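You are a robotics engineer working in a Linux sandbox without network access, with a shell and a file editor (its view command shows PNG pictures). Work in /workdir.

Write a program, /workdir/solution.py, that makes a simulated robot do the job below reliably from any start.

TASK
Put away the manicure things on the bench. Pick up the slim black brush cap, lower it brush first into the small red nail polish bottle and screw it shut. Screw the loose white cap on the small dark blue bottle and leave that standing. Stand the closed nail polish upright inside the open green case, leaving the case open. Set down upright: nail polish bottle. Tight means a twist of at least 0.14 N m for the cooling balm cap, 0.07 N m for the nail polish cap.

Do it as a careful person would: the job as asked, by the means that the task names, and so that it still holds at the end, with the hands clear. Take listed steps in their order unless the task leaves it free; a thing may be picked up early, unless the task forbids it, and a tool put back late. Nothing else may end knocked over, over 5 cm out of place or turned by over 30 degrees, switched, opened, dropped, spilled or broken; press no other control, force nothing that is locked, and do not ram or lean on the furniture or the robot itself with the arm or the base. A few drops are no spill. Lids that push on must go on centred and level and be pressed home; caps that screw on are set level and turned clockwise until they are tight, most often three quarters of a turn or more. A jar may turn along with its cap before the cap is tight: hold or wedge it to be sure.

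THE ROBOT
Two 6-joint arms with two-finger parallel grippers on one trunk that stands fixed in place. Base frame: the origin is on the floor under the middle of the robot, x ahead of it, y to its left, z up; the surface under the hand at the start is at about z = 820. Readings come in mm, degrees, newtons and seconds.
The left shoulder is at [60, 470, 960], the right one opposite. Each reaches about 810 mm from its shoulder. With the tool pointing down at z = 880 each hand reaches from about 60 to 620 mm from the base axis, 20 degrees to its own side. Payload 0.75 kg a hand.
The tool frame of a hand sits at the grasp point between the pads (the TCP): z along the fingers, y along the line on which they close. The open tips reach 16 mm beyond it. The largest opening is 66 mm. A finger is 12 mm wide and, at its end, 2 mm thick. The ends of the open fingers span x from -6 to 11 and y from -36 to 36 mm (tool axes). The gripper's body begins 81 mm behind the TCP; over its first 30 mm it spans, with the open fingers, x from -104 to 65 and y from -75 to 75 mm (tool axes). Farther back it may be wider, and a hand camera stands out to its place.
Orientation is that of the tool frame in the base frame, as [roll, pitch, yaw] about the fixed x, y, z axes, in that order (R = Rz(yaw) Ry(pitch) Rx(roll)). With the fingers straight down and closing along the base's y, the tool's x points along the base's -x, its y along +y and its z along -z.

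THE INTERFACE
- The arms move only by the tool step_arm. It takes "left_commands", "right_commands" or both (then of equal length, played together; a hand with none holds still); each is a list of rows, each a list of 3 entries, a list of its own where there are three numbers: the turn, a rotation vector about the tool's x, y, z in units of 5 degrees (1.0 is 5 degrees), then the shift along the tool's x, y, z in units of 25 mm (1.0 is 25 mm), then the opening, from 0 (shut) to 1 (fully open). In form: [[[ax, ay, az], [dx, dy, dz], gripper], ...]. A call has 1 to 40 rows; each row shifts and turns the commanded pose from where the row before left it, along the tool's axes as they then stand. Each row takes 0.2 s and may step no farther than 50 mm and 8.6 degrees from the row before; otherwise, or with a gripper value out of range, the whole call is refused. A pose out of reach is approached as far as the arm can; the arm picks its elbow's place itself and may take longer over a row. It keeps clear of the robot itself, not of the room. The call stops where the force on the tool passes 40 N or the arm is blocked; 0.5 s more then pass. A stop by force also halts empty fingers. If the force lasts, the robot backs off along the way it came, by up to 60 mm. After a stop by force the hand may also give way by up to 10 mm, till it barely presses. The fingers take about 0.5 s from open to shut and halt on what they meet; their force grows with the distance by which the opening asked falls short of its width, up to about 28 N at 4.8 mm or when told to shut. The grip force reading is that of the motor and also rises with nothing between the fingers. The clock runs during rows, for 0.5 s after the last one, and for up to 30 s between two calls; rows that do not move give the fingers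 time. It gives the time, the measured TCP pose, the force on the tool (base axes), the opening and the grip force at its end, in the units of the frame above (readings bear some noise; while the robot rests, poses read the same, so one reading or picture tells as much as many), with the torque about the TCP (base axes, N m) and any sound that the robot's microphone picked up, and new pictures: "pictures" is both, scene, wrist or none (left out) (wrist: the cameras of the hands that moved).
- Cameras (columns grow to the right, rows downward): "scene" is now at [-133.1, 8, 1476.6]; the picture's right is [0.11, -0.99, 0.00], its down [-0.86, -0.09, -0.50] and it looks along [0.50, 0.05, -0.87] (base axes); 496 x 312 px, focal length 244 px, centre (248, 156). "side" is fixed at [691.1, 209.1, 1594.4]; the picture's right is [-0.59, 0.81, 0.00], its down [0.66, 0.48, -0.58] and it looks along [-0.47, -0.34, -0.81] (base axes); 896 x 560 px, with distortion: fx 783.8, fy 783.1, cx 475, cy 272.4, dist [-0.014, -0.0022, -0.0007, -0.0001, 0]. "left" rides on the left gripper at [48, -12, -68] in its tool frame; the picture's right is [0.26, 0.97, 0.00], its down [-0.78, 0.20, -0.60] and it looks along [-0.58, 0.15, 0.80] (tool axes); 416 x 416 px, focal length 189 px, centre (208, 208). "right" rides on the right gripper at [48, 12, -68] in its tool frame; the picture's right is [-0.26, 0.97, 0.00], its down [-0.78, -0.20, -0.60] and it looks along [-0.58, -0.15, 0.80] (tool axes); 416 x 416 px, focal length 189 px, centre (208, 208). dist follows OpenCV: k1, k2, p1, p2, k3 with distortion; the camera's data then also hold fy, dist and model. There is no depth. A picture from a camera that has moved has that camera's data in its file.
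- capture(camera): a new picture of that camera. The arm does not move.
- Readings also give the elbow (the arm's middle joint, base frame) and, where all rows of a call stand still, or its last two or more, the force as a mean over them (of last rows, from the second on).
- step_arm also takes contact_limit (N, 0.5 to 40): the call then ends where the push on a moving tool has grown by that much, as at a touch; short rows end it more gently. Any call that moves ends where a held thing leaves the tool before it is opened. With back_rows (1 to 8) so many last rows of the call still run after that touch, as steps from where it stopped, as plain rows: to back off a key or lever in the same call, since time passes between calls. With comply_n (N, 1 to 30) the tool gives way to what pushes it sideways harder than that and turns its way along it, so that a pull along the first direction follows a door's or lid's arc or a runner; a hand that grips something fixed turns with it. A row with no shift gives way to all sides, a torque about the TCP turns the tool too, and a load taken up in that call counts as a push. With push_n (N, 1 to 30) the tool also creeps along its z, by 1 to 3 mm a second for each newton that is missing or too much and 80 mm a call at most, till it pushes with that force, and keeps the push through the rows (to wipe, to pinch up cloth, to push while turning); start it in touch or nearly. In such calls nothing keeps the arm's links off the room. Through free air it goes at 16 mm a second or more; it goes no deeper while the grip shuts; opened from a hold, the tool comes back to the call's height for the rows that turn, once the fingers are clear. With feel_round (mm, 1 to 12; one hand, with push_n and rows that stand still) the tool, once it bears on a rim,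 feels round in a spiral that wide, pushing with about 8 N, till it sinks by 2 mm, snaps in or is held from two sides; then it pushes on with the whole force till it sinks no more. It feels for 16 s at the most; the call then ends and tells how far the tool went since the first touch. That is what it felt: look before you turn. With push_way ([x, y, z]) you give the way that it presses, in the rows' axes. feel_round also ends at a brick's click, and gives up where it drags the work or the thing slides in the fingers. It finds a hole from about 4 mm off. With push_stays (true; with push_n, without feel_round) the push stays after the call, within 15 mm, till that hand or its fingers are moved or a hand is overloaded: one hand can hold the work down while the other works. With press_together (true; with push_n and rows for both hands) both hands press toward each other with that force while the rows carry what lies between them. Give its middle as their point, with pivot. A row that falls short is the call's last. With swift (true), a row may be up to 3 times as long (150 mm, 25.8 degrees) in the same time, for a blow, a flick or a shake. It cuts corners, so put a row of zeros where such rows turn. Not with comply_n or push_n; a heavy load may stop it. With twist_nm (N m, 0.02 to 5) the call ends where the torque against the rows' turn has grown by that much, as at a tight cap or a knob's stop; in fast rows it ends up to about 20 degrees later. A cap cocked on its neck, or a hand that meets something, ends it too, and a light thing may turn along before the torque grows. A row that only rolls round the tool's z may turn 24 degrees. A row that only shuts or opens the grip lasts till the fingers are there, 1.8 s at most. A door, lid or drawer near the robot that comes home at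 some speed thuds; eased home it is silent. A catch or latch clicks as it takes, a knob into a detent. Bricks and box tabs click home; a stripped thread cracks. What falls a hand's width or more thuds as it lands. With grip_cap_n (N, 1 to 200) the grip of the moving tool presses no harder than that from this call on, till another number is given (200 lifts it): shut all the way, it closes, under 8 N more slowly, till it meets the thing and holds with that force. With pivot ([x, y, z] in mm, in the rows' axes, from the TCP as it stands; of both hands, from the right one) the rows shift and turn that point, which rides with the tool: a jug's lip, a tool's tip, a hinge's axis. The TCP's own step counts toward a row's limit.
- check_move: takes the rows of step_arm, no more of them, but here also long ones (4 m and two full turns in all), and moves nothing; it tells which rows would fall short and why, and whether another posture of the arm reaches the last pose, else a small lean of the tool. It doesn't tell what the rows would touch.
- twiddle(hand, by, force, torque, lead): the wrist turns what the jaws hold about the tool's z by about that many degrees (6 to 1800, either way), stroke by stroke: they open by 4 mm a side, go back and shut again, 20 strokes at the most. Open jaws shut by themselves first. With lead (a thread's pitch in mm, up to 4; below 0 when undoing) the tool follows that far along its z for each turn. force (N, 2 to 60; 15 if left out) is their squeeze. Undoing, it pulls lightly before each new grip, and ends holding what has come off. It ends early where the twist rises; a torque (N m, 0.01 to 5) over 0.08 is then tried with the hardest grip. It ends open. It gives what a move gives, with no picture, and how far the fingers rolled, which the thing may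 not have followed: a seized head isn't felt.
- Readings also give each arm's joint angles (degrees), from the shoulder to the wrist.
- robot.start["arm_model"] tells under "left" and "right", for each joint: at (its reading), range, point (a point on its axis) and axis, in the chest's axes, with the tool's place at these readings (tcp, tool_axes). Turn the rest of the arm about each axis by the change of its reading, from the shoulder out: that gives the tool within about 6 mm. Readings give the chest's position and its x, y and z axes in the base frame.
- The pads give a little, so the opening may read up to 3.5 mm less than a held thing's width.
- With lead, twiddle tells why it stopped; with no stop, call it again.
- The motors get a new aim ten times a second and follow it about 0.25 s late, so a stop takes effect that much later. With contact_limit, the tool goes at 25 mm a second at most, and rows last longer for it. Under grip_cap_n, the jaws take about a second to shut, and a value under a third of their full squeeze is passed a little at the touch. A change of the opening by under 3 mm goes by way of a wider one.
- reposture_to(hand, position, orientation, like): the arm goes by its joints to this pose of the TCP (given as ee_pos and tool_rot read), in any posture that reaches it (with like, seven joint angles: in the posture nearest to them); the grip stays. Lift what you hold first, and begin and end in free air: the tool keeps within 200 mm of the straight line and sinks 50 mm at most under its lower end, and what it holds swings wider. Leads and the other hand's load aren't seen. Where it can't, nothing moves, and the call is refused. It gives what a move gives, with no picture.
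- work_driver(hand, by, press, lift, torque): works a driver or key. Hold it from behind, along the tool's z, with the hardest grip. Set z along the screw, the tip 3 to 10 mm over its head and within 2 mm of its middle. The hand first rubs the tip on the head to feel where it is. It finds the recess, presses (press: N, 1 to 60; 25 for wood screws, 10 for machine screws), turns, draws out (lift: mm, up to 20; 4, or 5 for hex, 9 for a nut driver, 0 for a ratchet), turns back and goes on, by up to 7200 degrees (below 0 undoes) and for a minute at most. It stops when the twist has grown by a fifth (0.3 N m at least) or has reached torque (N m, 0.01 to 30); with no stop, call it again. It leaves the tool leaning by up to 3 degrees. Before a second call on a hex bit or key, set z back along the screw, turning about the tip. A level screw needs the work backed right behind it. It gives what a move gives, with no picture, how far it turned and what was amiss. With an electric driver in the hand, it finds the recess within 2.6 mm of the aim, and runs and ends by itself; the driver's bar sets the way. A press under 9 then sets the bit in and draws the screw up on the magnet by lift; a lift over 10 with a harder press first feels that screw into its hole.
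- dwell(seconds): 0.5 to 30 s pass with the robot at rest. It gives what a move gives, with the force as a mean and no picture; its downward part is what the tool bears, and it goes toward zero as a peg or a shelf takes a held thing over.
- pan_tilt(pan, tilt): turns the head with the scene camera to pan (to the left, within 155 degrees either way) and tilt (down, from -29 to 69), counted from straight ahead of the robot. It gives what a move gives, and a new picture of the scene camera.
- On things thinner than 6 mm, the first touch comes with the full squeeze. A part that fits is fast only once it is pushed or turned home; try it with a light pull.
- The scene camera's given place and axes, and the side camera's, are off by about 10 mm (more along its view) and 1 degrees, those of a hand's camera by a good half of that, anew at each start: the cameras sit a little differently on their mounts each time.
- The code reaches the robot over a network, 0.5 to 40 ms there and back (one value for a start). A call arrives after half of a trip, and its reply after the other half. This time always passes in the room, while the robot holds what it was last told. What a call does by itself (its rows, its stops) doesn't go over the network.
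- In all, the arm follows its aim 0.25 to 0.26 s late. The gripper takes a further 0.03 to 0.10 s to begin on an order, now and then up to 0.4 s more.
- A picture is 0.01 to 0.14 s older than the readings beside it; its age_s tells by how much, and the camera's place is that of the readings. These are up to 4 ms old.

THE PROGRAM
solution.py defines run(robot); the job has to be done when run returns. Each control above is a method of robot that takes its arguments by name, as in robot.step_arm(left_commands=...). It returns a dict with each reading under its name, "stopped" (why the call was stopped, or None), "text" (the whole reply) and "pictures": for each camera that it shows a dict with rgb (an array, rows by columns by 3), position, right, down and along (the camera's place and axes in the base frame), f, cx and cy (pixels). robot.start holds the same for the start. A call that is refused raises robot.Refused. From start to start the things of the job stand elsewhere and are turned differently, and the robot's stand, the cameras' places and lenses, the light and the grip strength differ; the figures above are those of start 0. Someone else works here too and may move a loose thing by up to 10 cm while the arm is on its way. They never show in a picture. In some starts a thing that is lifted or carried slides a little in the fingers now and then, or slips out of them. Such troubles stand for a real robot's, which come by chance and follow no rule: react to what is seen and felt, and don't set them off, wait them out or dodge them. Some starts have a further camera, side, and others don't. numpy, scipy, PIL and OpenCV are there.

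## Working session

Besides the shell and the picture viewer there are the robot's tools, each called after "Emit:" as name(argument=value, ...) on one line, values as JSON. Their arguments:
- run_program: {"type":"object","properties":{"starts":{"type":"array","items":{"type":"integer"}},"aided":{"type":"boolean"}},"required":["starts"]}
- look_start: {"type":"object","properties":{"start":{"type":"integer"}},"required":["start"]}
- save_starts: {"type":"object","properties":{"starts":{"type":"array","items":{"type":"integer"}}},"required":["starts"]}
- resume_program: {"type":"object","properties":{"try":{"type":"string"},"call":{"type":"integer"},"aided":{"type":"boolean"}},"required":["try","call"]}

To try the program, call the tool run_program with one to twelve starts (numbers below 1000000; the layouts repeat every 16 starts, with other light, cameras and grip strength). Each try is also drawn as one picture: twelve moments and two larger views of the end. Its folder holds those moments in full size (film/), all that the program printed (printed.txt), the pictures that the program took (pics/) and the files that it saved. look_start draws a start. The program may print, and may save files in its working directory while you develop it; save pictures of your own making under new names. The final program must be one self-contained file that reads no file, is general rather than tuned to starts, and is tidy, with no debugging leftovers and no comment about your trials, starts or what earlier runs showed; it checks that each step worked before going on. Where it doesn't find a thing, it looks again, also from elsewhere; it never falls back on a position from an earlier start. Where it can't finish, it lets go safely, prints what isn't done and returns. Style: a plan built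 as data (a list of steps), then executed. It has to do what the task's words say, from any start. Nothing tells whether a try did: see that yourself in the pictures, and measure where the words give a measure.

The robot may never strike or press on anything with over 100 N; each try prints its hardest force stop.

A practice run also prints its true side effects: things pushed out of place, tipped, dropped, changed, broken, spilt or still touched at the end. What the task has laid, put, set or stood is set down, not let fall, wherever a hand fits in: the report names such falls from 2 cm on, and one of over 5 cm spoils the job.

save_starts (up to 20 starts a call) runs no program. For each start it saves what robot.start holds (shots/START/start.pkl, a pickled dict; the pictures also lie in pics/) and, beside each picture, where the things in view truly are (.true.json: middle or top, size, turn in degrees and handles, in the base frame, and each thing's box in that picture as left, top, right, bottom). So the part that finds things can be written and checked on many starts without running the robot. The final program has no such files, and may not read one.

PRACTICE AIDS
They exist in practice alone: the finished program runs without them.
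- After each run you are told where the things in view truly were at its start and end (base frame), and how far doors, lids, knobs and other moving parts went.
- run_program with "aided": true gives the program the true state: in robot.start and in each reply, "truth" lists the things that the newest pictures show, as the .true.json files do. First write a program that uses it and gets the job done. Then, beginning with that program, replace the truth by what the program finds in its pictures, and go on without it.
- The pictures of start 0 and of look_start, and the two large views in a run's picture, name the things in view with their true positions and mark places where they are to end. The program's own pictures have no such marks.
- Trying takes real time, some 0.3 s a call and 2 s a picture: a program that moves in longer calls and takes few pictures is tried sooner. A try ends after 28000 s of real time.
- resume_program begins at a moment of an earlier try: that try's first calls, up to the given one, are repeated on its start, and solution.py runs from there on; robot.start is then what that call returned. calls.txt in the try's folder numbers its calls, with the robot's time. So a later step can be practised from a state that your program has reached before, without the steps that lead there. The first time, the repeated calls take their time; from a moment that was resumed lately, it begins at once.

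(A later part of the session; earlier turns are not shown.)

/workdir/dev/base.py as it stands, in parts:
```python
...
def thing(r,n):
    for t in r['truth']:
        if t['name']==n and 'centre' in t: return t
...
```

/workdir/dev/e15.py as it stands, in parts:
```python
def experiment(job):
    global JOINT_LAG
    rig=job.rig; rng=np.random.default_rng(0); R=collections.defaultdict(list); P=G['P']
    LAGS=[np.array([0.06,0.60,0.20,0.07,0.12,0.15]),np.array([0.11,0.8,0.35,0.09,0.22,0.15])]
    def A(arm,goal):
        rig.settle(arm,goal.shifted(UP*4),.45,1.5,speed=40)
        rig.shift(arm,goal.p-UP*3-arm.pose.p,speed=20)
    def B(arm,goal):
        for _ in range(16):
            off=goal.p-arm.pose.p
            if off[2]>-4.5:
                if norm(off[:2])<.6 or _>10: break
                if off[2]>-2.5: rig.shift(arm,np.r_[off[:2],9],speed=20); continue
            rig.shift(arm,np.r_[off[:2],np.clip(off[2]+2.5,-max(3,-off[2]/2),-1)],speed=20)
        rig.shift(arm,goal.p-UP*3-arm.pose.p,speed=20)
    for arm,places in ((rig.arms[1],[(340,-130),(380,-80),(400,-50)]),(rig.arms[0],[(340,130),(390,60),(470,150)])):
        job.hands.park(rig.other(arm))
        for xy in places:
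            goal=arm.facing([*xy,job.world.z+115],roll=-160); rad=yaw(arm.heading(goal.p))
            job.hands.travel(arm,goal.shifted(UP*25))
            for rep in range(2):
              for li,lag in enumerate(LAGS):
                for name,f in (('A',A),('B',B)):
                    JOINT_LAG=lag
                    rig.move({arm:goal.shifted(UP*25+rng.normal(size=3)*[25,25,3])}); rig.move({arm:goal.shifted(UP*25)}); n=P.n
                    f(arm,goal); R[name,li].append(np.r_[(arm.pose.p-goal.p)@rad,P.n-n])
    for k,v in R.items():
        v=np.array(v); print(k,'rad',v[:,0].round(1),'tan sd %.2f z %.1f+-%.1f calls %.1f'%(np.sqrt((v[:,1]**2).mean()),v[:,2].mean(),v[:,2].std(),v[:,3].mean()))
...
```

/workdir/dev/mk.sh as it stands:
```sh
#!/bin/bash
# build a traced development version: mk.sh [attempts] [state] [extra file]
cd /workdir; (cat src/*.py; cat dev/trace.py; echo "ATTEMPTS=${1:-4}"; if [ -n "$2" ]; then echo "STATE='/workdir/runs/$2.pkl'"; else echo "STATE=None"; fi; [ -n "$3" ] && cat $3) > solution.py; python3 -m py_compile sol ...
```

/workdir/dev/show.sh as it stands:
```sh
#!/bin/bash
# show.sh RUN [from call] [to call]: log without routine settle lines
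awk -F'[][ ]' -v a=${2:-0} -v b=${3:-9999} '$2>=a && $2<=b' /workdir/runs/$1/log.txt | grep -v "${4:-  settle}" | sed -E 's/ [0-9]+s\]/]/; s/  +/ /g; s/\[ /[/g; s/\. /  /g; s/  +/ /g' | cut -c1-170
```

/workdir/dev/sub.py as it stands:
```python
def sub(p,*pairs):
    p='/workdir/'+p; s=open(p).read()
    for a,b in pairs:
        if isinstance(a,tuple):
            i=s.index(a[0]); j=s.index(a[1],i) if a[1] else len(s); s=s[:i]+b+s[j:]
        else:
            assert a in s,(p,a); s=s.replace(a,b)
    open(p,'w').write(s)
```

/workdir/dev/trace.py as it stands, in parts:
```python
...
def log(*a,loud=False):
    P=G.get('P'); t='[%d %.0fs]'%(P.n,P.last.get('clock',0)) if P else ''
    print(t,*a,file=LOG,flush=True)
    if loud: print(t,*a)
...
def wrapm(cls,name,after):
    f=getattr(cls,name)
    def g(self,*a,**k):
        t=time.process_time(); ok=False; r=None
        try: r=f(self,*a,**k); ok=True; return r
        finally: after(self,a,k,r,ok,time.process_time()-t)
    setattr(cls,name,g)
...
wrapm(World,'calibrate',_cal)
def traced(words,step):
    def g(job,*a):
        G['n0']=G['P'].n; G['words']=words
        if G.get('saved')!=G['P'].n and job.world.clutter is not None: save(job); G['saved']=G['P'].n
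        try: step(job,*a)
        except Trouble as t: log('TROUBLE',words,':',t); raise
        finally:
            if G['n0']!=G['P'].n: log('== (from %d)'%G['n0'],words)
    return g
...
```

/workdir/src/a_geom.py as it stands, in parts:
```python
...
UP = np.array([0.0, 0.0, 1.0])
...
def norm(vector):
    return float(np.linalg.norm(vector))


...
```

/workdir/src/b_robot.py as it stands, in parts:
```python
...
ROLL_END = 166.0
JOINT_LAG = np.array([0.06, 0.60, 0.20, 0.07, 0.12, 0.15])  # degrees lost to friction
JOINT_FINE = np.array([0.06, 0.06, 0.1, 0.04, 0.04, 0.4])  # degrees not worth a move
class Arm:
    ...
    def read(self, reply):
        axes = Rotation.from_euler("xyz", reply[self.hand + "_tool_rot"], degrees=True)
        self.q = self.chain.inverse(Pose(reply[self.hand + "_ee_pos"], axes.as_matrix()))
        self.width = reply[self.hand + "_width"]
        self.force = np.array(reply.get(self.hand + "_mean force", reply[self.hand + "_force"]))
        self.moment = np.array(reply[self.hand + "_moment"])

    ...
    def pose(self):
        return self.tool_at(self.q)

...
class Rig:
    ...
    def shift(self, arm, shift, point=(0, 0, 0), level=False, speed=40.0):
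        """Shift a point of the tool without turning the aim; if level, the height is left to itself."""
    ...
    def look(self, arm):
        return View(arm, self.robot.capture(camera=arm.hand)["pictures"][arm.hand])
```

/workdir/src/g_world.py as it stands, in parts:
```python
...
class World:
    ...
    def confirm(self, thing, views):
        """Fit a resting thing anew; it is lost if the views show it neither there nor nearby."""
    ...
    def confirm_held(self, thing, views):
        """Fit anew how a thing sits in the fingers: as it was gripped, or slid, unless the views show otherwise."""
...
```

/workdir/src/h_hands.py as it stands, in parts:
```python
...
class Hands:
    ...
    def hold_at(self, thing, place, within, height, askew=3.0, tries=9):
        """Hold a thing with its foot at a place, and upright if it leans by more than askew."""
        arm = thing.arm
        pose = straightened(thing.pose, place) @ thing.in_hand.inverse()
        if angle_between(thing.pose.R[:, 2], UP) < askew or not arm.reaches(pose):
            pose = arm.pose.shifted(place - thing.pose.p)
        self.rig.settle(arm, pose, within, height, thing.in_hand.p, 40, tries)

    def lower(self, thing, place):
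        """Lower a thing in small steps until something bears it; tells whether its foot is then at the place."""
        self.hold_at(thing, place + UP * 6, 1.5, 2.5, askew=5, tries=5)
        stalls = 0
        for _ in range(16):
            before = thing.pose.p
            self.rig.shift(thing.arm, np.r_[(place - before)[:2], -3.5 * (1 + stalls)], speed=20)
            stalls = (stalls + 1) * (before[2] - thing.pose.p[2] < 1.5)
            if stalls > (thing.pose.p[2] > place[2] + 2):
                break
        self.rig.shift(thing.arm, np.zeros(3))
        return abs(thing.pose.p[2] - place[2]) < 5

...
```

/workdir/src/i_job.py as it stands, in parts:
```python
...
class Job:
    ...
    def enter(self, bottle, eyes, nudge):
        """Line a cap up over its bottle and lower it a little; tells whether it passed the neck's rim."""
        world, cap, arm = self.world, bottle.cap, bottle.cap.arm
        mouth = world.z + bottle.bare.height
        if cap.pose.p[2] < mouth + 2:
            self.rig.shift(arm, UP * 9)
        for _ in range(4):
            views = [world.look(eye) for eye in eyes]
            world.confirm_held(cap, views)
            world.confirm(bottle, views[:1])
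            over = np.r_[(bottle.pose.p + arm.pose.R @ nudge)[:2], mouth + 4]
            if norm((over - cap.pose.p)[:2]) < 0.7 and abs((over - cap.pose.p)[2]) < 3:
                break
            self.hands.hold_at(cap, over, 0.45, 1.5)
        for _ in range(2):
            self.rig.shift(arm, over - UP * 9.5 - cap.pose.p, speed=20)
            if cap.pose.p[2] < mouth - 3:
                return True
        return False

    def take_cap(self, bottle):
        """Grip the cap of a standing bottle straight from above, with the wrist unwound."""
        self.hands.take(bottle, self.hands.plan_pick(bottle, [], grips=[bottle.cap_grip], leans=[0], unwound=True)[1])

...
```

Emit:
resume_program(try="025_start40", call=163)

```text
start 40: the program ran to its end; ended at 609 s after 369 calls; force stops 0; side effects: none; picture: runs/027_start40/film.png
truly, at the start (base frame, mm): nail polish bottle middle [448.0, -132.0, 837.0], turned -64.0 degrees; cooling balm bottle middle [385.0, -86.0, 854.0], turned -59.0 degrees; travel soap case top [372.0, 301.0, 823.0], turned -117.0 degrees; cooling balm cap middle [340.0, 0.0, 829.0], turned -90.0 degrees; nail polish cap middle [400.0, -200.0, 850.0], turned -90.0 degrees; travel soap case lid middle [418.0, 277.0, 887.0], turned to 120.0 degrees (shut 0.0, open 140.0); travel soap case middle [372.0, 301.0, 838.0], turned -117.0 degrees; hand soap pump middle [554.0, 250.0, 975.0], slid to -0.0 (shut 0.0, open 12.0); lipstick cap middle [540.0, -270.0, 871.0], turned -90.0 degrees; hand soap bottle middle [565.0, 250.0, 886.0], turned -90.0 degrees; makeup sponge middle [555.0, -200.0, 834.0]; lipstick middle [540.0, -270.0, 853.0], turned -90.0 degrees; mouthwash cap middle [555.0, 370.0, 982.0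], turned -90.0 degrees; wax pot middle [590.0, -72.0, 864.0], turned -110.0 degrees; mouthwash bottle middle [555.0, 370.0, 904.0], turned -90.0 degrees; gel nail tip middle [640.0, 117.0, 849.0], turned -90.0 degrees
truly, at the end (base frame, mm): nail polish bottle middle [317.0, -66.0, 837.0], turned -108.0 degrees; cooling balm bottle middle [385.0, -86.0, 854.0], turned -59.0 degrees; travel soap case top [372.0, 301.0, 823.0], turned -117.0 degrees; hand soap pump middle [554.0, 250.0, 975.0], slid to -0.0 (shut 0.0, open 12.0); travel soap case lid middle [418.0, 277.0, 887.0], turned to 120.0 degrees (shut 0.0, open 140.0); hand soap bottle middle [565.0, 250.0, 886.0], turned -90.0 degrees; gel nail tip middle [640.0, 155.0, 849.0], turned -90.0 degrees; gel nail tip middle [640.0, 174.0, 849.0], turned -90.0 degrees; gel nail tip middle [640.0, 136.0, 849.0], turned -90.0 degrees; gel nail tip middle [640.0, 193.0, 849.0], turned -90.0 degrees; gel nail tip middle [640.0, 117.0, 849.0], turned -90.0 degrees; nail tip stand middle [640.0, 155.0, 833.0], turned -90.0 degrees; travel soap case middle [372.0, 301.0, 838.0], turned -117.0 degrees; toothbrush key middle [653.0, 285.0, 920.0], slid to -0.0 (shut 0.0, open 3.0); cooling balm cap middle [340.0, 0.0, 829.0], turned -90.0 degrees; mouthwash bottle middle [555.0, 370.0, 904.0], turned -90.0 degrees
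truly, parts that move: travel soap case lid turns from 0 (shut) to 140 (open) degrees: 120 at the start, 120 to 120 on the way, 120 at the end; hand soap pump slides from 0 (shut) to 12 (open) mm: -0 at the start, -0 to -0 on the way, -0 at the end; sprung arm of the tongs turns from 0 (shut) to 12 (open) degrees: 12 at the start, 12 to 12 on the way, 12 at the end; middle bench drawer slides from 0 (shut) to 400 (open) mm: 0 at the start, 0 to 0 on the way, 0 at the end; toothbrush key slides from 0 (shut) to 3 (open) mm: -0 at the start, -0 to -0 on the way, -0 at the end
('A', 0) rad [ 0.8 -0.5 -0.2 -0.5  1.4  1.6  3.1 -0.4  0.1  1.2  1.1 -0.5] tan sd 0.23 z -1.2+-2.0 calls 5.3
('B', 0) rad [ 1.5 -0.8  0.3 -0.2 -0.1  0.3  0.7  1.5 -0.5  0.2 -0.2 -0.5] tan sd 0.40 z -2.5+-1.4 calls 5.7
('A', 1) rad [-0.6 -1.6 -1.   0.7  0.3  0.2  0.2  0.6  0.  -0.7  1.5 -0.3] tan sd 0.20 z -2.8+-1.3 calls 6.4
('B', 1) rad [ 0.8 -0.2  0.1 -0.4 -0.6  1.  -0.7 -0.7 -0.3 -0.5 -0.2 -0.1] tan sd 0.29 z -3.4+-0.7 calls 4.8
The job is done.
```

```bash
cd /workdir; grep "== " runs/025_start36/log.txt | cut -c1-80; ls runs/025_start36 | grep state_ | tr '\n' ' '; ls runs | tail -3
```

```text
[24 24s] == (from 0) look over the bench
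[46 63s] == (from 24) make room for the nail polish
[75 98s] == (from 46) lower the brush cap into the nail polish
[83 112s] == (from 75) screw the brush cap on
[119 164s] == (from 83) tighten the brush cap
[130 184s] == (from 119) set the nail polish down
[159 218s] == (from 130) put the white cap on the blue bottle
[167 233s] == (from 159) screw the white cap on
[211 291s] == (from 167) tighten the white cap
[223 312s] == (from 211) leave the blue bottle standing in its place
[250 350s] == (from 223) stand the nail polish in the case
[266 366s] == (from 250) see that the blue bottle still stands
[268 372s] == (from 266) take the hands away
state_119.pkl state_130.pkl state_159.pkl state_167.pkl state_211.pkl state_223.pkl state_24.pkl state_250.pkl state_266.pkl state_46.pkl state_75.pkl state_83.pkl 025_start41
026_start40
027_start40
```

```bash
cd /workdir; sed -i 's/(470,150)/(450,100)/' dev/e15.py; dev/mk.sh 1 025_start36/state_24 dev/e15.py
```

```text
(no output)
```

Emit:
resume_program(try="025_start36", call=24)

```text
start 36: the program ran to its end; ended at 410 s after 342 calls; force stops 0; side effects: none; picture: runs/028_start36/film.png
truly, at the start (base frame, mm): nail polish bottle middle [462.0, -155.0, 837.0], turned 57.0 degrees; cooling balm bottle middle [391.0, -80.0, 854.0], turned 12.0 degrees; travel soap case top [395.0, 282.0, 823.0], turned -165.0 degrees; travel soap case lid middle [408.0, 232.0, 887.0], turned to 120.0 degrees (shut 0.0, open 140.0); nail polish cap middle [450.0, -200.0, 850.0], turned -90.0 degrees; cooling balm cap middle [390.0, 0.0, 829.0], turned -90.0 degrees; travel soap case middle [395.0, 282.0, 838.0], turned -165.0 degrees; hand soap pump middle [604.0, 250.0, 975.0], slid to -0.0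 (shut 0.0, open 12.0); lipstick cap middle [590.0, -270.0, 871.0], turned -90.0 degrees; hand soap bottle middle [615.0, 250.0, 886.0], turned -90.0 degrees; lipstick middle [590.0, -270.0, 853.0], turned -90.0 degrees; makeup sponge middle [605.0, -200.0, 834.0]; mouthwash cap middle [605.0, 370.0, 982.0], turned -90.0 degrees; mouthwash bottle middle [605.0, 370.0, 904.0], turned -90.0 degrees; wax pot middle [640.0, -72.0, 864.0], turned -110.0 degrees; middle bench drawer middle [510.0, 149.0, 669.0], slid to 0.0 (shut 0.0, open 400.0)
truly, at the end (base frame, mm): nail polish bottle middle [462.0, -155.0, 837.0], turned 57.0 degrees; cooling balm bottle middle [391.0, -80.0, 854.0], turned 12.0 degrees; travel soap case top [395.0, 282.0, 823.0], turned -165.0 degrees; travel soap case lid middle [408.0, 232.0, 887.0], turned to 120.0 degrees (shut 0.0, open 140.0); cooling balm cap middle [390.0, 0.0, 829.0], turned -90.0 degrees; travel soap case middle [395.0, 282.0, 838.0], turned -165.0 degrees; hand soap pump middle [604.0, 250.0, 975.0], slid to -0.0 (shut 0.0, open 12.0); hand soap bottle middle [615.0, 250.0, 886.0], turned -90.0 degrees; wax pot middle [640.0, -72.0, 864.0], turned -110.0 degrees; nail tip stand middle [690.0, 155.0, 833.0], turned -90.0 degrees; middle bench drawer middle [510.0, 149.0, 669.0], slid to 0.0 (shut 0.0, open 400.0); nail polish cap middle [450.0, -200.0, 850.0], turned -90.0 degrees; mouthwash bottle middle [605.0, 370.0, 904.0], turned -90.0 degrees; mouthwash cap middle [605.0, 370.0, 982.0], turned -90.0 degrees; electric toothbrush middle [720.0, 285.0, 941.0], turned -90.0 degrees; towel tongs middle [572.0, -455.0, 828.0], turned -90.0 degrees
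truly, parts that move: travel soap case lid turns from 0 (shut) to 140 (open) degrees: 120 at the start, 120 to 120 on the way, 120 at the end; hand soap pump slides from 0 (shut) to 12 (open) mm: -0 at the start, -0 to -0 on the way, -0 at the end; middle bench drawer slides from 0 (shut) to 400 (open) mm: 0 at the start, 0 to 0 on the way, 0 at the end; sprung arm of the tongs turns from 0 (shut) to 12 (open) degrees: 12 at the start, 12 to 12 on the way, 12 at the end; right bench drawer slides from 0 (shut) to 400 (open) mm: 0 at the start, 0 to 0 on the way, 0 at the end; wax warmer dial turns from 0 (shut) to 180 (open) degrees: 0 at the start, 0 to 0 on the way, 0 at the end
('A', 0) rad [ 0.8 -0.4  1.1  1.  -0.4  0.4 -0.2  2.5  0.3  2.5  1.6  2. ] tan sd 0.32 z -1.2+-1.5 calls 4.2
('B', 0) rad [ 0.2  0.1  0.3 -0.6  0.1  0.4 -0.1  0.2 -0.3 -0.7 -0.7  0.3] tan sd 0.22 z -2.8+-0.8 calls 6.3
('A', 1) rad [-0.9 -0.1  0.6 -0.5 -0.1  1.1 -1.2 -0.2 -0.4  0.1  0.6 -0.5] tan sd 0.29 z -2.7+-1.6 calls 4.7
('B', 1) rad [ 1.3 -0.7 -1.2 -0.2 -0.3  0.3  0.1 -0.2 -0.2  0.3  0.4 -0.1] tan sd 0.22 z -3.0+-0.6 calls 4.6
The job is done.
```

```bash
cd /workdir/dev; python3 - <<'EOF'
from sub import sub
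sub('src/b_robot.py',("[0.06, 0.60, 0.20, 0.07, 0.12, 0.15]","[0.09, 0.72, 0.29, 0.08, 0.18, 0.15]"))
sub('src/h_hands.py',("    def lower(self, thing, place):",'''    def sink(self, thing, place):
        """Bring a thing down to just over a place. In small steps no joint turns back, so it keeps to its line."""
        for _ in range(12):
            off = place - thing.pose.p
            if off[2] > -4.5 and norm(off[:2]) < 0.6:
                return
            rise = 9 if off[2] > -2.5 else np.clip(off[2] + 2.5, min(-3, off[2] / 2), -1)
            self.rig.shift(thing.arm, np.r_[off[:2], rise], thing.in_hand.p, speed=20)

    def lower(self, thing, place):'''))
sub('src/i_job.py',(("        if cap.pose.p[2] < mouth + 2:","    def take_cap"),'''        if cap.pose.p[2] < mouth + 2:
            self.rig.shift(arm, UP * 14)
        for _ in range(4):
            views = [world.look(eye) for eye in eyes]
            world.confirm_held(cap, views)
            world.confirm(bottle, views[:1])
            over = np.r_[(bottle.pose.p + arm.pose.R @ nudge)[:2], mouth]
            if norm((over - cap.pose.p)[:2]) < 0.9 and cap.pose.p[2] < mouth + 5:
                break
            self.hands.hold_at(cap, over + UP * 12, 3, 11, tries=3)
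            self.hands.sink(cap, over)
        for depth in (4.5, 6.0):
            self.rig.shift(arm, over - UP * depth - cap.pose.p, speed=20)
            if cap.pose.p[2] < mouth - 3:
                return True
        return False

'''))
sub('dev/trace.py',("log('== (from %d)'%G['n0'],words)","log('== (from %d)'%G['n0'],words,rel())"),("def traced(","""def rel():
    T=G['P'].truth; f=lambda c,b:'%.0f'%((T[b]['yaw']-T[c]['yaw'])%360) if c in T and b in T else '-'
    return 'rel '+f('nail polish cap','nail polish bottle')+' '+f('cooling balm cap','cooling balm bottle')
def traced("""))
EOF
cat > sum.sh <<'EOF'
#!/bin/bash
# sum.sh RUNGLOB: one block per run: turns of the caps, entries, torques, troubles
for d in /workdir/runs/$1; do python3 - $d <<'PY'
import sys,re
L=open(sys.argv[1]+'/log.txt').read().split('\n'); out=[]
for k,(a,b,c) in enumerate((('lower the brush','screw the brush','set the nail polish down'),('put the white','screw the white','leave the blue'))):
    r=[]
    for w in (a,b,c):
        m=[l for l in L if '== ' in l and w in l and 'rel' in l]
        v=m[-1].split('rel')[1].split()[k] if m else '-'
        r.append(None if v=='-' else float(v))
    if None not in r: out.append('turn %d+%d'%((r[1]-r[0])%360,(r[2]-r[1]+30)%360-30))
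T=[]
for l in L:
    if '  tight' in l:
        t=list(map(int,l.split(' w')[1].split('[')[0].split()[1:])); T.append('%s n%d T%.0f'%(l.split()[3][0],len(t),sum(t[-6:])/6))
print(sys.argv[1].split('/')[-1],*out,'|',*T,'| enter',''.join(l.split()[3][0] for l in L if '  enter' in l),'lower',''.join(l.split()[3][0] for l in L if '  lower' in l),'regrip',sum('regrip' in l for l in L),'minfit',min(re.findall(r'fit (\d\.\d\d)','\n'.join(L)) or ['-']),*[l.split(']')[0].split()[0]+']'+l.split(':')[-1][:40] for l in L if 'TROUBLE' in l or 'SOUND' in l or 'STOP' in l])
PY
done
EOF
chmod +x sum.sh; cat >> trace.py <<'EOF'
wrapm(Job,'regrip',lambda s,a,k,r,ok,t:log('  regrip',ok))
EOF
cd ..; dev/mk.sh 8
```

```text
(no output)
```

Emit:
run_program(starts=[42,43,44,45,46,48], aided=true)

```text
start 42: the program ran to its end; ended at 534 s after 403 calls; force stops 0; side effects: none; picture: runs/029_start42/film.png
truly, at the start (base frame, mm): nail polish bottle middle [456.0, -208.0, 837.0], turned -121.0 degrees; cooling balm bottle middle [338.0, 62.0, 854.0], turned -95.0 degrees; travel soap case top [321.0, 280.0, 823.0], turned -39.0 degrees; travel soap case lid middle [354.0, 320.0, 887.0], turned to 120.0 degrees (shut 0.0, open 140.0); hand soap pump middle [554.0, 250.0, 975.0], slid to -0.0 (shut 0.0, open 12.0); travel soap case middle [321.0, 280.0, 838.0], turned -39.0 degrees; cooling balm cap middle [340.0, 0.0, 829.0], turned -90.0 degrees; hand soap bottle middle [565.0, 250.0, 886.0], turned -90.0 degrees; nail polish cap middle [400.0, -200.0, 850.0], turned -90.0 degrees; mouthwash bottle middle [555.0, 370.0, 904.0], turned -90.0 degrees; gel nail tip middle [640.0, 174.0, 849.0], turned -90.0 degrees; gel nail tip middle [640.0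, 155.0, 849.0], turned -90.0 degrees; gel nail tip middle [640.0, 136.0, 849.0], turned -90.0 degrees; toothbrush key middle [653.0, 350.0, 920.0], slid to -0.0 (shut 0.0, open 3.0); gel nail tip middle [640.0, 117.0, 849.0], turned -90.0 degrees; nail tip stand middle [640.0, 155.0, 833.0], turned -90.0 degrees
truly, at the end (base frame, mm): nail polish bottle middle [448.0, -214.0, 837.0], turned -2.0 degrees; cooling balm bottle middle [341.0, 59.0, 854.0], turned 28.0 degrees; travel soap case top [321.0, 280.0, 823.0], turned -39.0 degrees; travel soap case lid middle [354.0, 320.0, 887.0], turned to 120.0 degrees (shut 0.0, open 140.0); travel soap case middle [321.0, 280.0, 838.0], turned -39.0 degrees; mouthwash cap middle [555.0, 370.0, 982.0], turned -90.0 degrees; nail polish cap middle [448.0, -214.0, 858.0], turned -119.0 degrees; mouthwash bottle middle [555.0, 370.0, 904.0], turned -90.0 degrees; hand soap pump middle [554.0, 250.0, 975.0], slid to -0.0 (shut 0.0, open 12.0); towel tongs middle [522.0, -455.0, 828.0], turned -90.0 degrees; lipstick cap middle [540.0, -270.0, 871.0], turned -90.0 degrees; lipstick middle [540.0, -270.0, 853.0], turned -90.0 degrees; hand soap bottle middle [565.0, 250.0, 886.0], turned -90.0 degrees; sprung arm of the tongs middle [548.0, -470.0, 828.0], turned to 12.0 degrees (shut 0.0, open 12.0); toothbrush middle [525.0, 534.0, 827.0], turned -86.0 degrees; cooling balm cap middle [341.0, 59.0, 882.0], turned 168.0 degrees
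truly, parts that move: travel soap case lid turns from 0 (shut) to 140 (open) degrees: 120 at the start, 120 to 120 on the way, 120 at the end; hand soap pump slides from 0 (shut) to 12 (open) mm: -0 at the start, -0 to -0 on the way, -0 at the end; toothbrush key slides from 0 (shut) to 3 (open) mm: -0 at the start, -0 to -0 on the way, -0 at the end; sprung arm of the tongs turns from 0 (shut) to 12 (open) degrees: 12 at the start, 12 to 12 on the way, 12 at the end; middle bench drawer slides from 0 (shut) to 400 (open) mm: 0 at the start, 0 to 0 on the way, 0 at the end; right bench drawer slides from 0 (shut) to 400 (open) mm: 0 at the start, 0 to 0 on the way, 0 at the end; wax warmer dial turns from 0 (shut) to 180 (open) degrees: 0 at the start, 0 to 0 on the way, 0 at the end; straightener arm turns from -9 (shut) to 0 (open) degrees: -9 at the start, -9 to -9 on the way, -9 at the end
Could not set the nail polish down: a move was stopped in row 16 (right hand): the held thing left the tool; the commanded pose is now the measured one.
Could not stand the nail polish in the case: a move was stopped in row 7 (left hand): the held thing left the tool; the commanded pose is now the measured one.
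Could not stand the nail polish in the case: no hand can get at the nail polish.
Could not stand the nail polish in the case: no hand can get at the nail polish.
Could not stand the nail polish in the case: no hand can get at the nail polish.
Could not stand the nail polish in the case: no hand can get at the nail polish.
Could not stand the nail polish in the case: no hand can get at the nail polish.
Not done: stand the nail polish in the case; see that the blue bottle still stands.

start 43: the program ran to its end; ended at 447 s after 355 calls; force stops 0; side effects: none; picture: runs/029_start43/film.png
truly, at the start (base frame, mm): nail polish bottle middle [451.0, -138.0, 837.0], turned 150.0 degrees; cooling balm bottle middle [520.0, -59.0, 854.0], turned 14.0 degrees; travel soap case top [399.0, 128.0, 823.0], turned -104.0 degrees; travel soap case lid middle [449.0, 115.0, 887.0], turned to 120.0 degrees (shut 0.0, open 140.0); travel soap case middle [399.0, 128.0, 838.0], turned -104.0 degrees; nail polish cap middle [450.0, -250.0, 850.0], turned -90.0 degrees; cooling balm cap middle [390.0, -50.0, 829.0], turned -90.0 degrees; hand soap pump middle [604.0, 200.0, 975.0], slid to -0.0 (shut 0.0, open 12.0); hand soap bottle middle [615.0, 200.0, 886.0], turned -90.0 degrees; lipstick cap middle [590.0, -320.0, 871.0], turned -90.0 degrees; makeup sponge middle [605.0, -250.0, 834.0]; lipstick middle [590.0, -320.0, 853.0], turned -90.0 degrees; mouthwash bottle middle [605.0, 320.0, 904.0], turned -90.0 degrees; wax pot middle [640.0, -122.0, 864.0], turned -110.0 degrees; middle bench drawer middle [510.0, 99.0, 669.0], slid to 0.0 (shut 0.0, open 400.0); nail tip stand middle [690.0, 105.0, 833.0], turned -90.0 degrees
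truly, at the end (base frame, mm): nail polish bottle middle [395.0, 133.0, 841.0], turned -170.0 degrees; cooling balm bottle middle [521.0, -58.0, 854.0], turned -113.0 degrees; travel soap case top [400.0, 128.0, 823.0], turned -104.0 degrees; nail polish cap middle [395.0, 133.0, 862.0], turned -65.0 degrees; mouthwash cap middle [605.0, 320.0, 982.0], turned -90.0 degrees; travel soap case middle [400.0, 128.0, 838.0], turned -104.0 degrees; travel soap case lid middle [450.0, 115.0, 887.0], turned to 120.1 degrees (shut 0.0, open 140.0); lipstick cap middle [590.0, -320.0, 871.0], turned -90.0 degrees; mouthwash bottle middle [605.0, 320.0, 904.0], turned -90.0 degrees; lipstick middle [590.0, -320.0, 853.0], turned -90.0 degrees; toothbrush middle [575.0, 484.0, 827.0], turned -86.0 degrees; towel tongs middle [572.0, -505.0, 828.0], turned -90.0 degrees; hand soap pump middle [604.0, 200.0, 975.0], slid to -0.0 (shut 0.0, open 12.0); makeup sponge middle [605.0, -250.0, 834.0]; sprung arm of the tongs middle [599.0, -520.0, 828.0], turned to 12.0 degrees (shut 0.0, open 12.0); hand soap bottle middle [615.0, 200.0, 886.0], turned -90.0 degrees
truly, parts that move: travel soap case lid turns from 0 (shut) to 140 (open) degrees: 120 at the start, 120 to 120.1 on the way, 120.1 at the end; hand soap pump slides from 0 (shut) to 12 (open) mm: -0 at the start, -0 to -0 on the way, -0 at the end; middle bench drawer slides from 0 (shut) to 400 (open) mm: 0 at the start, 0 to 0 on the way, 0 at the end; sprung arm of the tongs turns from 0 (shut) to 12 (open) degrees: 12 at the start, 12 to 12 on the way, 12 at the end; toothbrush key slides from 0 (shut) to 3 (open) mm: -0 at the start, -0 to -0 on the way, -0 at the end; right bench drawer slides from 0 (shut) to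 400 (open) mm: 0 at the start, 0 to 0 on the way, 0 at the end; wax warmer dial turns from 0 (shut) to 180 (open) degrees: 0 at the start, 0 to 0 on the way, 0 at the end
Could not put the white cap on the blue bottle: the white cap does not find the neck.
The job is done.

start 44: the program ran to its end; ended at 373 s after 257 calls; force stops 0; side effects: none; picture: runs/029_start44/film.png
truly, at the start (base frame, mm): nail polish bottle middle [482.0, -19.0, 837.0], turned -114.0 degrees; cooling balm bottle middle [432.0, 70.0, 854.0], turned -112.0 degrees; travel soap case top [335.0, 241.0, 823.0], turned 16.0 degrees; travel soap case lid middle [321.0, 291.0, 887.0], turned to 120.0 degrees (shut 0.0, open 140.0); nail polish cap middle [400.0, -200.0, 850.0], turned -90.0 degrees; cooling balm cap middle [340.0, 0.0, 829.0], turned -90.0 degrees; travel soap case middle [335.0, 241.0, 838.0], turned 16.0 degrees; hand soap pump middle [554.0, 250.0, 975.0], slid to -0.0 (shut 0.0, open 12.0); hand soap bottle middle [565.0, 250.0, 886.0], turned -90.0 degrees; lipstick cap middle [540.0, -270.0, 871.0], turned -90.0 degrees; makeup sponge middle [555.0, -200.0, 834.0]; mouthwash cap middle [555.0, 370.0, 982.0], turned -90.0 degrees; wax pot middle [590.0, -72.0, 864.0], turned -110.0 degrees; lipstick middle [540.0, -270.0, 853.0], turned -90.0 degrees; mouthwash bottle middle [555.0, 370.0, 904.0], turned -90.0 degrees; gel nail tip middle [640.0, 155.0, 849.0], turned -90.0 degrees
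truly, at the end (base frame, mm): nail polish bottle middle [340.0, 236.0, 841.0], turned -30.0 degrees; cooling balm bottle middle [431.0, 67.0, 854.0], turned -134.0 degrees; travel soap case top [336.0, 241.0, 823.0], turned 16.0 degrees; travel soap case lid middle [322.0, 290.0, 887.0], turned to 120.1 degrees (shut 0.0, open 140.0); nail polish cap middle [340.0, 236.0, 862.0], turned 17.0 degrees; travel soap case middle [336.0, 241.0, 838.0], turned 16.0 degrees; mouthwash cap middle [555.0, 370.0, 982.0], turned -90.0 degrees; mouthwash bottle middle [555.0, 370.0, 904.0], turned -90.0 degrees; hand soap pump middle [554.0, 250.0, 975.0], slid to -0.0 (shut 0.0, open 12.0); towel tongs middle [522.0, -455.0, 828.0], turned -90.0 degrees; lipstick cap middle [540.0, -270.0, 871.0], turned -90.0 degrees; lipstick middle [540.0, -270.0, 853.0], turned -90.0 degrees; hand soap bottle middle [565.0, 250.0, 886.0], turned -90.0 degrees; toothbrush middle [525.0, 534.0, 827.0], turned -86.0 degrees; sprung arm of the tongs middle [549.0, -470.0, 828.0], turned to 12.0 degrees (shut 0.0, open 12.0); cooling balm cap middle [431.0, 67.0, 882.0], turned 162.0 degrees
truly, parts that move: travel soap case lid turns from 0 (shut) to 140 (open) degrees: 120 at the start, 120 to 120.1 on the way, 120.1 at the end; hand soap pump slides from 0 (shut) to 12 (open) mm: -0 at the start, -0 to -0 on the way, -0 at the end; sprung arm of the tongs turns from 0 (shut) to 12 (open) degrees: 12 at the start, 12 to 12 on the way, 12 at the end; toothbrush key slides from 0 (shut) to 3 (open) mm: -0 at the start, -0 to -0 on the way, -0 at the end; middle bench drawer slides from 0 (shut) to 400 (open) mm: 0 at the start, 0 to 0 on the way, 0 at the end; wax warmer dial turns from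 0 (shut) to 180 (open) degrees: 0 at the start, 0 to 0 on the way, 0 at the end; right bench drawer slides from 0 (shut) to 400 (open) mm: 0 at the start, 0 to 0 on the way, 0 at the end
The job is done.

start 45: the program ran to its end; ended at 409 s after 291 calls; force stops 0; side effects: none; picture: runs/029_start45/film.png
truly, at the start (base frame, mm): nail polish bottle middle [401.0, -118.0, 837.0], turned -95.0 degrees; cooling balm bottle middle [453.0, -19.0, 854.0], turned 22.0 degrees; travel soap case top [462.0, 285.0, 823.0], turned -84.0 degrees; cooling balm cap middle [340.0, 0.0, 829.0], turned -90.0 degrees; hand soap pump middle [554.0, 250.0, 975.0], slid to -0.0 (shut 0.0, open 12.0); travel soap case lid middle [514.0, 290.0, 887.0], turned to 120.0 degrees (shut 0.0, open 140.0); travel soap case middle [462.0, 285.0, 838.0], turned -84.0 degrees; nail polish cap middle [400.0, -200.0, 850.0], turned -90.0 degrees; hand soap bottle middle [565.0, 250.0, 886.0], turned -90.0 degrees; mouthwash cap middle [555.0, 370.0, 982.0], turned -90.0 degrees; gel nail tip middle [640.0, 117.0, 849.0], turned -90.0 degrees; gel nail tip middle [640.0, 136.0, 849.0], turned -90.0 degrees; gel nail tip middle [640.0, 155.0, 849.0], turned -90.0 degrees; gel nail tip middle [640.0, 174.0, 849.0], turned -90.0 degrees; gel nail tip middle [640.0, 193.0, 849.0], turned -90.0 degrees; mouthwash bottle middle [555.0, 370.0, 904.0], turned -90.0 degrees
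truly, at the end (base frame, mm): nail polish bottle middle [462.0, 285.0, 841.0], turned -31.0 degrees; cooling balm bottle middle [454.0, -18.0, 854.0], turned -92.0 degrees; travel soap case top [462.0, 284.0, 823.0], turned -84.0 degrees; nail polish cap middle [462.0, 285.0, 862.0], turned -42.0 degrees; mouthwash cap middle [555.0, 370.0, 982.0], turned -90.0 degrees; travel soap case middle [462.0, 284.0, 838.0], turned -84.0 degrees; travel soap case lid middle [513.0, 289.0, 887.0], turned to 120.1 degrees (shut 0.0, open 140.0); mouthwash bottle middle [555.0, 370.0, 904.0], turned -90.0 degrees; hand soap pump middle [554.0, 250.0, 975.0], slid to -0.0 (shut 0.0, open 12.0); towel tongs middle [522.0, -455.0, 828.0], turned -90.0 degrees; lipstick cap middle [540.0, -270.0, 871.0], turned -90.0 degrees; hand soap bottle middle [565.0, 250.0, 886.0], turned -90.0 degrees; lipstick middle [540.0, -270.0, 853.0], turned -90.0 degrees; sprung arm of the tongs middle [548.0, -470.0, 828.0], turned to 12.0 degrees (shut 0.0, open 12.0); toothbrush middle [525.0, 534.0, 827.0], turned -86.0 degrees; toothbrush key middle [653.0, 350.0, 920.0], slid to -0.0 (shut 0.0, open 3.0)
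truly, parts that move: hand soap pump slides from 0 (shut) to 12 (open) mm: -0 at the start, -0 to -0 on the way, -0 at the end; travel soap case lid turns from 0 (shut) to 140 (open) degrees: 120 at the start, 120 to 120.1 on the way, 120.1 at the end; sprung arm of the tongs turns from 0 (shut) to 12 (open) degrees: 12 at the start, 12 to 12 on the way, 12 at the end; toothbrush key slides from 0 (shut) to 3 (open) mm: -0 at the start, -0 to -0 on the way, -0 at the end; right bench drawer slides from 0 (shut) to 400 (open) mm: 0 at the start, 0 to 0 on the way, 0 at the end; wax warmer dial turns from 0 (shut) to 180 (open) degrees: 0 at the start, 0 to 0 on the way, 0 at the end; middle bench drawer slides from 0 (shut) to 400 (open) mm: 0 at the start, 0 to 0 on the way, 0 at the end
Could not make room for the blue bottle: a move was stopped in row 5 (right hand): the held thing left the tool; the commanded pose is now the measured one.
Could not leave the blue bottle standing in its place: the blue bottle is not as it was.
The job is done.

start 46: the program ran to its end; ended at 352 s after 245 calls; force stops 0; side effects: none; picture: runs/029_start46/film.png
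truly, at the start (base frame, mm): nail polish bottle middle [391.0, -90.0, 837.0], turned -164.0 degrees; cooling balm bottle middle [485.0, 161.0, 854.0], turned -166.0 degrees; travel soap case top [435.0, 19.0, 823.0], turned 24.0 degrees; nail polish cap middle [400.0, -200.0, 850.0], turned -90.0 degrees; travel soap case lid middle [414.0, 66.0, 887.0], turned to 120.0 degrees (shut 0.0, open 140.0); cooling balm cap middle [340.0, 0.0, 829.0], turned -90.0 degrees; travel soap case middle [435.0, 19.0, 838.0], turned 24.0 degrees; lipstick cap middle [540.0, -270.0, 871.0], turned -90.0 degrees; lipstick middle [540.0, -270.0, 853.0], turned -90.0 degrees; makeup sponge middle [555.0, -200.0, 834.0]; hand soap pump middle [554.0, 250.0, 975.0], slid to -0.0 (shut 0.0, open 12.0); wax pot middle [590.0, -72.0, 864.0], turned -110.0 degrees; hand soap bottle middle [565.0, 250.0, 886.0], turned -90.0 degrees; mouthwash cap middle [555.0, 370.0, 982.0], turned -90.0 degrees; face cream lid middle [680.0, -220.0, 866.0], turned -90.0 degrees; towel tongs middle [522.0, -455.0, 828.0], turned -90.0 degrees
truly, at the end (base frame, mm): nail polish bottle middle [438.0, 19.0, 841.0], turned -149.0 degrees; cooling balm bottle middle [482.0, 166.0, 854.0], turned 6.0 degrees; travel soap case top [435.0, 19.0, 823.0], turned 24.0 degrees; mouthwash cap middle [555.0, 370.0, 982.0], turned -90.0 degrees; mouthwash bottle middle [555.0, 370.0, 904.0], turned -90.0 degrees; hand soap pump middle [554.0, 250.0, 975.0], slid to -0.0 (shut 0.0, open 12.0); towel tongs middle [522.0, -455.0, 828.0], turned -90.0 degrees; cooling balm cap middle [482.0, 166.0, 882.0], turned -142.0 degrees; lipstick cap middle [540.0, -270.0, 871.0], turned -90.0 degrees; lipstick middle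 [540.0, -270.0, 853.0], turned -90.0 degrees; hand soap bottle middle [565.0, 250.0, 886.0], turned -90.0 degrees; sprung arm of the tongs middle [549.0, -470.0, 828.0], turned to 12.0 degrees (shut 0.0, open 12.0); toothbrush middle [525.0, 534.0, 827.0], turned -86.0 degrees; travel soap case lid middle [414.0, 66.0, 887.0], turned to 120.1 degrees (shut 0.0, open 140.0); makeup sponge middle [555.0, -200.0, 834.0]; beaker middle [630.0, 465.0, 865.0], turned -90.0 degrees
truly, parts that move: travel soap case lid turns from 0 (shut) to 140 (open) degrees: 120 at the start, 120 to 120.1 on the way, 120.1 at the end; hand soap pump slides from 0 (shut) to 12 (open) mm: -0 at the start, -0 to -0 on the way, -0 at the end; sprung arm of the tongs turns from 0 (shut) to 12 (open) degrees: 12 at the start, 12 to 12 on the way, 12 at the end; toothbrush key slides from 0 (shut) to 3 (open) mm: -0 at the start, -0 to -0 on the way, -0 at the end; right bench drawer slides from 0 (shut) to 400 (open) mm: 0 at the start, 0 to 0 on the way, 0 at the end; wax warmer dial turns from 0 (shut) to 180 (open) degrees: 0 at the start, 0 to 0 on the way, 0 at the end; middle bench drawer slides from 0 (shut) to 400 (open) mm: 0 at the start, 0 to 0 on the way, 0 at the end
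The job is done.

start 48: the program ran to its end; ended at 510 s after 384 calls; force stops 0; side effects: none; picture: runs/029_start48/film.png
truly, at the start (base frame, mm): nail polish bottle middle [462.0, -185.0, 837.0], turned -163.0 degrees; cooling balm bottle middle [430.0, -12.0, 854.0], turned -52.0 degrees; travel soap case top [339.0, 160.0, 823.0], turned 179.0 degrees; nail polish cap middle [400.0, -200.0, 850.0], turned -90.0 degrees; travel soap case lid middle [338.0, 108.0, 887.0], turned to 120.0 degrees (shut 0.0, open 140.0); cooling balm cap middle [340.0, 0.0, 829.0], turned -90.0 degrees; travel soap case middle [339.0, 160.0, 838.0], turned 179.0 degrees; lipstick cap middle [540.0, -270.0, 871.0], turned -90.0 degrees; makeup sponge middle [555.0, -200.0, 834.0]; lipstick middle [540.0, -270.0, 853.0], turned -90.0 degrees; hand soap pump middle [554.0, 250.0, 975.0], slid to -0.0 (shut 0.0, open 12.0); wax pot middle [590.0, -72.0, 864.0], turned -110.0 degrees; hand soap bottle middle [565.0, 250.0, 886.0], turned -90.0 degrees; face cream lid middle [680.0, -220.0, 866.0], turned -90.0 degrees; mouthwash cap middle [555.0, 370.0, 982.0], turned -90.0 degrees; face cream jar middle [680.0, -220.0, 844.0], turned -90.0 degrees
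truly, at the end (base frame, mm): nail polish bottle middle [342.0, 160.0, 841.0], turned -178.0 degrees; cooling balm bottle middle [429.0, -13.0, 854.0], turned 121.0 degrees; travel soap case top [339.0, 160.0, 823.0], turned 179.0 degrees; nail polish cap middle [342.0, 160.0, 862.0], turned -56.0 degrees; mouthwash cap middle [555.0, 370.0, 982.0], turned -90.0 degrees; travel soap case middle [339.0, 160.0, 838.0], turned 179.0 degrees; mouthwash bottle middle [555.0, 370.0, 904.0], turned -90.0 degrees; hand soap pump middle [554.0, 250.0, 975.0], slid to -0.0 (shut 0.0, open 12.0); towel tongs middle [522.0, -455.0, 828.0], turned -90.0 degrees; lipstick cap middle [540.0, -270.0, 871.0], turned -90.0 degrees; travel soap case lid middle [339.0, 108.0, 887.0], turned to 120.1 degrees (shut 0.0, open 140.0); lipstick middle [540.0, -270.0, 853.0], turned -90.0 degrees; sprung arm of the tongs middle [549.0, -470.0, 828.0], turned to 12.0 degrees (shut 0.0, open 12.0); hand soap bottle middle [565.0, 250.0, 886.0], turned -90.0 degrees; toothbrush middle [525.0, 534.0, 827.0], turned -86.0 degrees; makeup sponge middle [555.0, -200.0, 834.0]
truly, parts that move: travel soap case lid turns from 0 (shut) to 140 (open) degrees: 120 at the start, 120 to 120.1 on the way, 120.1 at the end; hand soap pump slides from 0 (shut) to 12 (open) mm: -0 at the start, -0 to -0 on the way, -0 at the end; sprung arm of the tongs turns from 0 (shut) to 12 (open) degrees: 12 at the start, 12 to 12 on the way, 12 at the end; toothbrush key slides from 0 (shut) to 3 (open) mm: -0 at the start, -0 to -0 on the way, -0 at the end; right bench drawer slides from 0 (shut) to 400 (open) mm: 0 at the start, 0 to 0 on the way, 0 at the end; wax warmer dial turns from 0 (shut) to 180 (open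) degrees: 0 at the start, 0 to 0 on the way, 0 at the end; straightener arm turns from -9 (shut) to 0 (open) degrees: -9 at the start, -9 to -9 on the way, -9 at the end; middle bench drawer slides from 0 (shut) to 400 (open) mm: 0 at the start, 0 to 0 on the way, 0 at the end
Could not make room for the nail polish: the nail polish is not as it was.
Could not put the white cap on the blue bottle: the white cap does not find the neck.
The job is done.
```

```bash
cd /workdir; dev/sum.sh '029*'; dev/show.sh 029_start42 110 150 | cut -c1-150 | tail -22; dev/show.sh 029_start42 270 345 | cut -c1-150
```

```text
029_start42 turn 168+78 turn 246+23 | T n15 T21 T n24 T41 | enter TT lower TTTTTT regrip 2 minfit 0.53 [146] the held thing left the tool; the comma [146] the held thing left the tool; the comma [315] the held thing left the tool; the comma [315] the held thing left the tool; the comma [368] no hand can get at the nail polish [384] no hand can get at the nail polish [384] no hand can get at the nail polish [401] no hand can get at the nail polish [401] no hand can get at the nail polish
029_start43 turn 166+14 turn 248+22 | T n21 T22 T n17 T39 | enter TFFFFFT lower TTTTTTT regrip 1 minfit 0.34 [209] the white cap does not find the neck
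029_start44 turn 168+12 turn 250+20 | T n12 T25 T n15 T38 | enter TT lower TTTTTT regrip 1 minfit 0.51
029_start45 turn 169+12 turn 249+17 | T n8 T22 T n10 T40 | enter TT lower TTTTTF regrip 1 minfit 0.27 [120] the held thing left the tool; the comma [120] the held thing left the tool; the comma [213] the blue bottle is not as it was
029_start46 turn 167+13 turn 247+23 | T n12 T22 T n13 T38 | enter TT lower TTTTTT regrip 1 minfit 0.58
029_start48 turn 165+14 turn 248+22 | T n19 T21 T n12 T38 | enter TFFFFFT lower TTTTTTTTT regrip 0 minfit 0.00 [27] the nail polish is not as it was [242] the white cap does not find the neck
[110] fit 0.84 nail polish [360 11.7 66.3] tilt49.1 inhand[1.1 -0.6 -3.5] a5.1 w13.7 | err[0.6 -1.2 0.9] tilt47 yaw93.0 
[115] grip l [361.5 3.7 82.3] q6 105 F[-6 7 3.] w24.9
[116] grip r [362 -32.1 103.5] q6 -116 F[-1 -2 3.] w32.8
[120] fit 0.85 nail polish [360.4 11.1 64 ] tilt48.9 inhand[-2.1 -0.5 1.4] a89.7 w24.1 | err[1 0.3 0.6] tilt47 yaw88.0 
[127] grip r [363.5 -34 101.3] q6 -170 F[7 6 3.] w14.0
[127] regrip True
[142] tight True r [362.6 -35.5 99.3] q6 -141 F[-2 -1 1.] w14.1 14 9 17 19 12 11 10 15 13 13 31 13 14 35 20 [86.0, -21.0]
[143] grip l [360.2 2.5 79.3] q6 106 F[-4 4 1.] w41.9
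[144] == (from 104) tighten the brush cap rel 105 355
[145] travel l [287.8 384.3 203.6] q6 -3 F[10 -5 3.] w41.9 off [-2.2 4.3 3.6] 0.0s
[146] STOP stopped in row 16 (right hand): the held thing left the tool; the commanded pose is now the measured one
[146] travel r [343 -48.6 121.2] q6 -74 F[6 6 4.] w0.0 off [29.4 21.9 34.1] 0.1s
[146] TROUBLE set the nail polish down : a move was stopped in row 16 (right hand): the held thing left the tool; the commanded pose is now the measur
[146] == (from 144) set the nail polish down rel 183 355
[148] travel r [286.8 -379 206.5] q6 -1 F[10 5 3.] w0.0 off [-3.2 1 6.5] 0.0s
[288] tight True l [356.7 33.5 107.7] q6 115 F[2 -1 0.] w21.2 4 2 16 19 15 9 29 10 17 15 14 21 23 29 42 41 34 15 37 23 51 38 47 50 [-161.0, -8.0]
[289] grip r [358.3 -6.7 74.4] q6 90 F[1 1 1.] w48.8
[290] == (from 239) tighten the white cap rel 118 207
[291] travel r [290.6 -379.8 204.1] q6 -2 F[10 6 3.] w48.8 off [0.6 0.2 4.1] 0.0s
[292] travel l [335.4 62.9 101.4] q6 3 F[-10 16 -4.] w21.2 off [1.3 0.6 0.4] 0.1s
[293] fit 0.85 blue bottle [336.1 61.2 28.4] tilt0.2 inhand[-1.8 -0.8 2.1] a0.7 w21.2 | err[-1.2 0.6 1.3] tilt3 yaw39.0 
[298] lower True foot 1.1 l [334.5 61.6 74.2] q6 3 F[3 -5 12.] w21.2
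[299] grip l [334.2 61.8 71.4] q6 3 F[3 -3 6.] w41.1
[301] fit 0.78 blue bottle [338.9 60 0 ] tilt0.0 | err[0.6 -0.5 -0.1] tilt0 yaw28.0 
[301] == (from 290) leave the blue bottle standing in its place rel 118 220
[301] plan nail polish 0.01 left lean0 q6 0 h53 0.9s
[302] travel l [417.1 58.2 131.5] q6 0 F[10 -11 4.] w32.0 off [1.6 -1.5 11.5] 0.0s
[303] fit 1.00 nail polish [415.4 59.5 0 ] tilt0.0 | err[0.1 0.1 0.8] tilt0 yaw136.0 
[313] grip l [415.6 58.8 60 ] q6 3 F[-9 12 -1.] w13.9
[315] STOP stopped in row 7 (left hand): the held thing left the tool; the commanded pose is now the measured one
[315] travel l [407.4 76 132.2] q6 3 F[-16 17 -6.] w0.0 off [90.6 -203.1 11.2] 0.1s
[315] TROUBLE stand the nail polish in the case : a move was stopped in row 7 (left hand): the held thing left the tool; the commanded pose is now the
[315] == (from 301) stand the nail polish in the case rel 183 220
[317] travel l [287.7 380 200.7] q6 -3 F[9 -5 4.] w0.0 off [-2.3 0 0.7] 0.0s
[332] search True 10 nail polish [425.8 68 13.1] tilt90.0 | err[0.6 0.5 0.1] tilt92 yaw136.0
[332] == (from 315) find the things rel 183 220
[332] plan nail polish 0.05 left lean90 q6 -88 h12 0.0s
[332] plan nail polish 0.05 left lean90 q6 -88 h12 0.0s
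[333] travel r [290.7 -381 198.5] q6 -2 F[9 5 2.] w48.8 off [0.7 -1 -1.5] 0.0s
[334] travel l [437.7 73.4 80.7] q6 -89 F[-15 16 -2.] w44.2 off [3.7 -3.4 0.6] 0.1s
[335] fit 0.90 nail polish [425.2 68.6 13.1] tilt90.0 | err[0.2 0.9 0.1] tilt92 yaw136.0 
[343] grip l [434.4 76.8 19.6] q6 -89 F[2 -3 4.] w27.7
[345] meeting [359.9 -16.6 906 ] 0.1s
```

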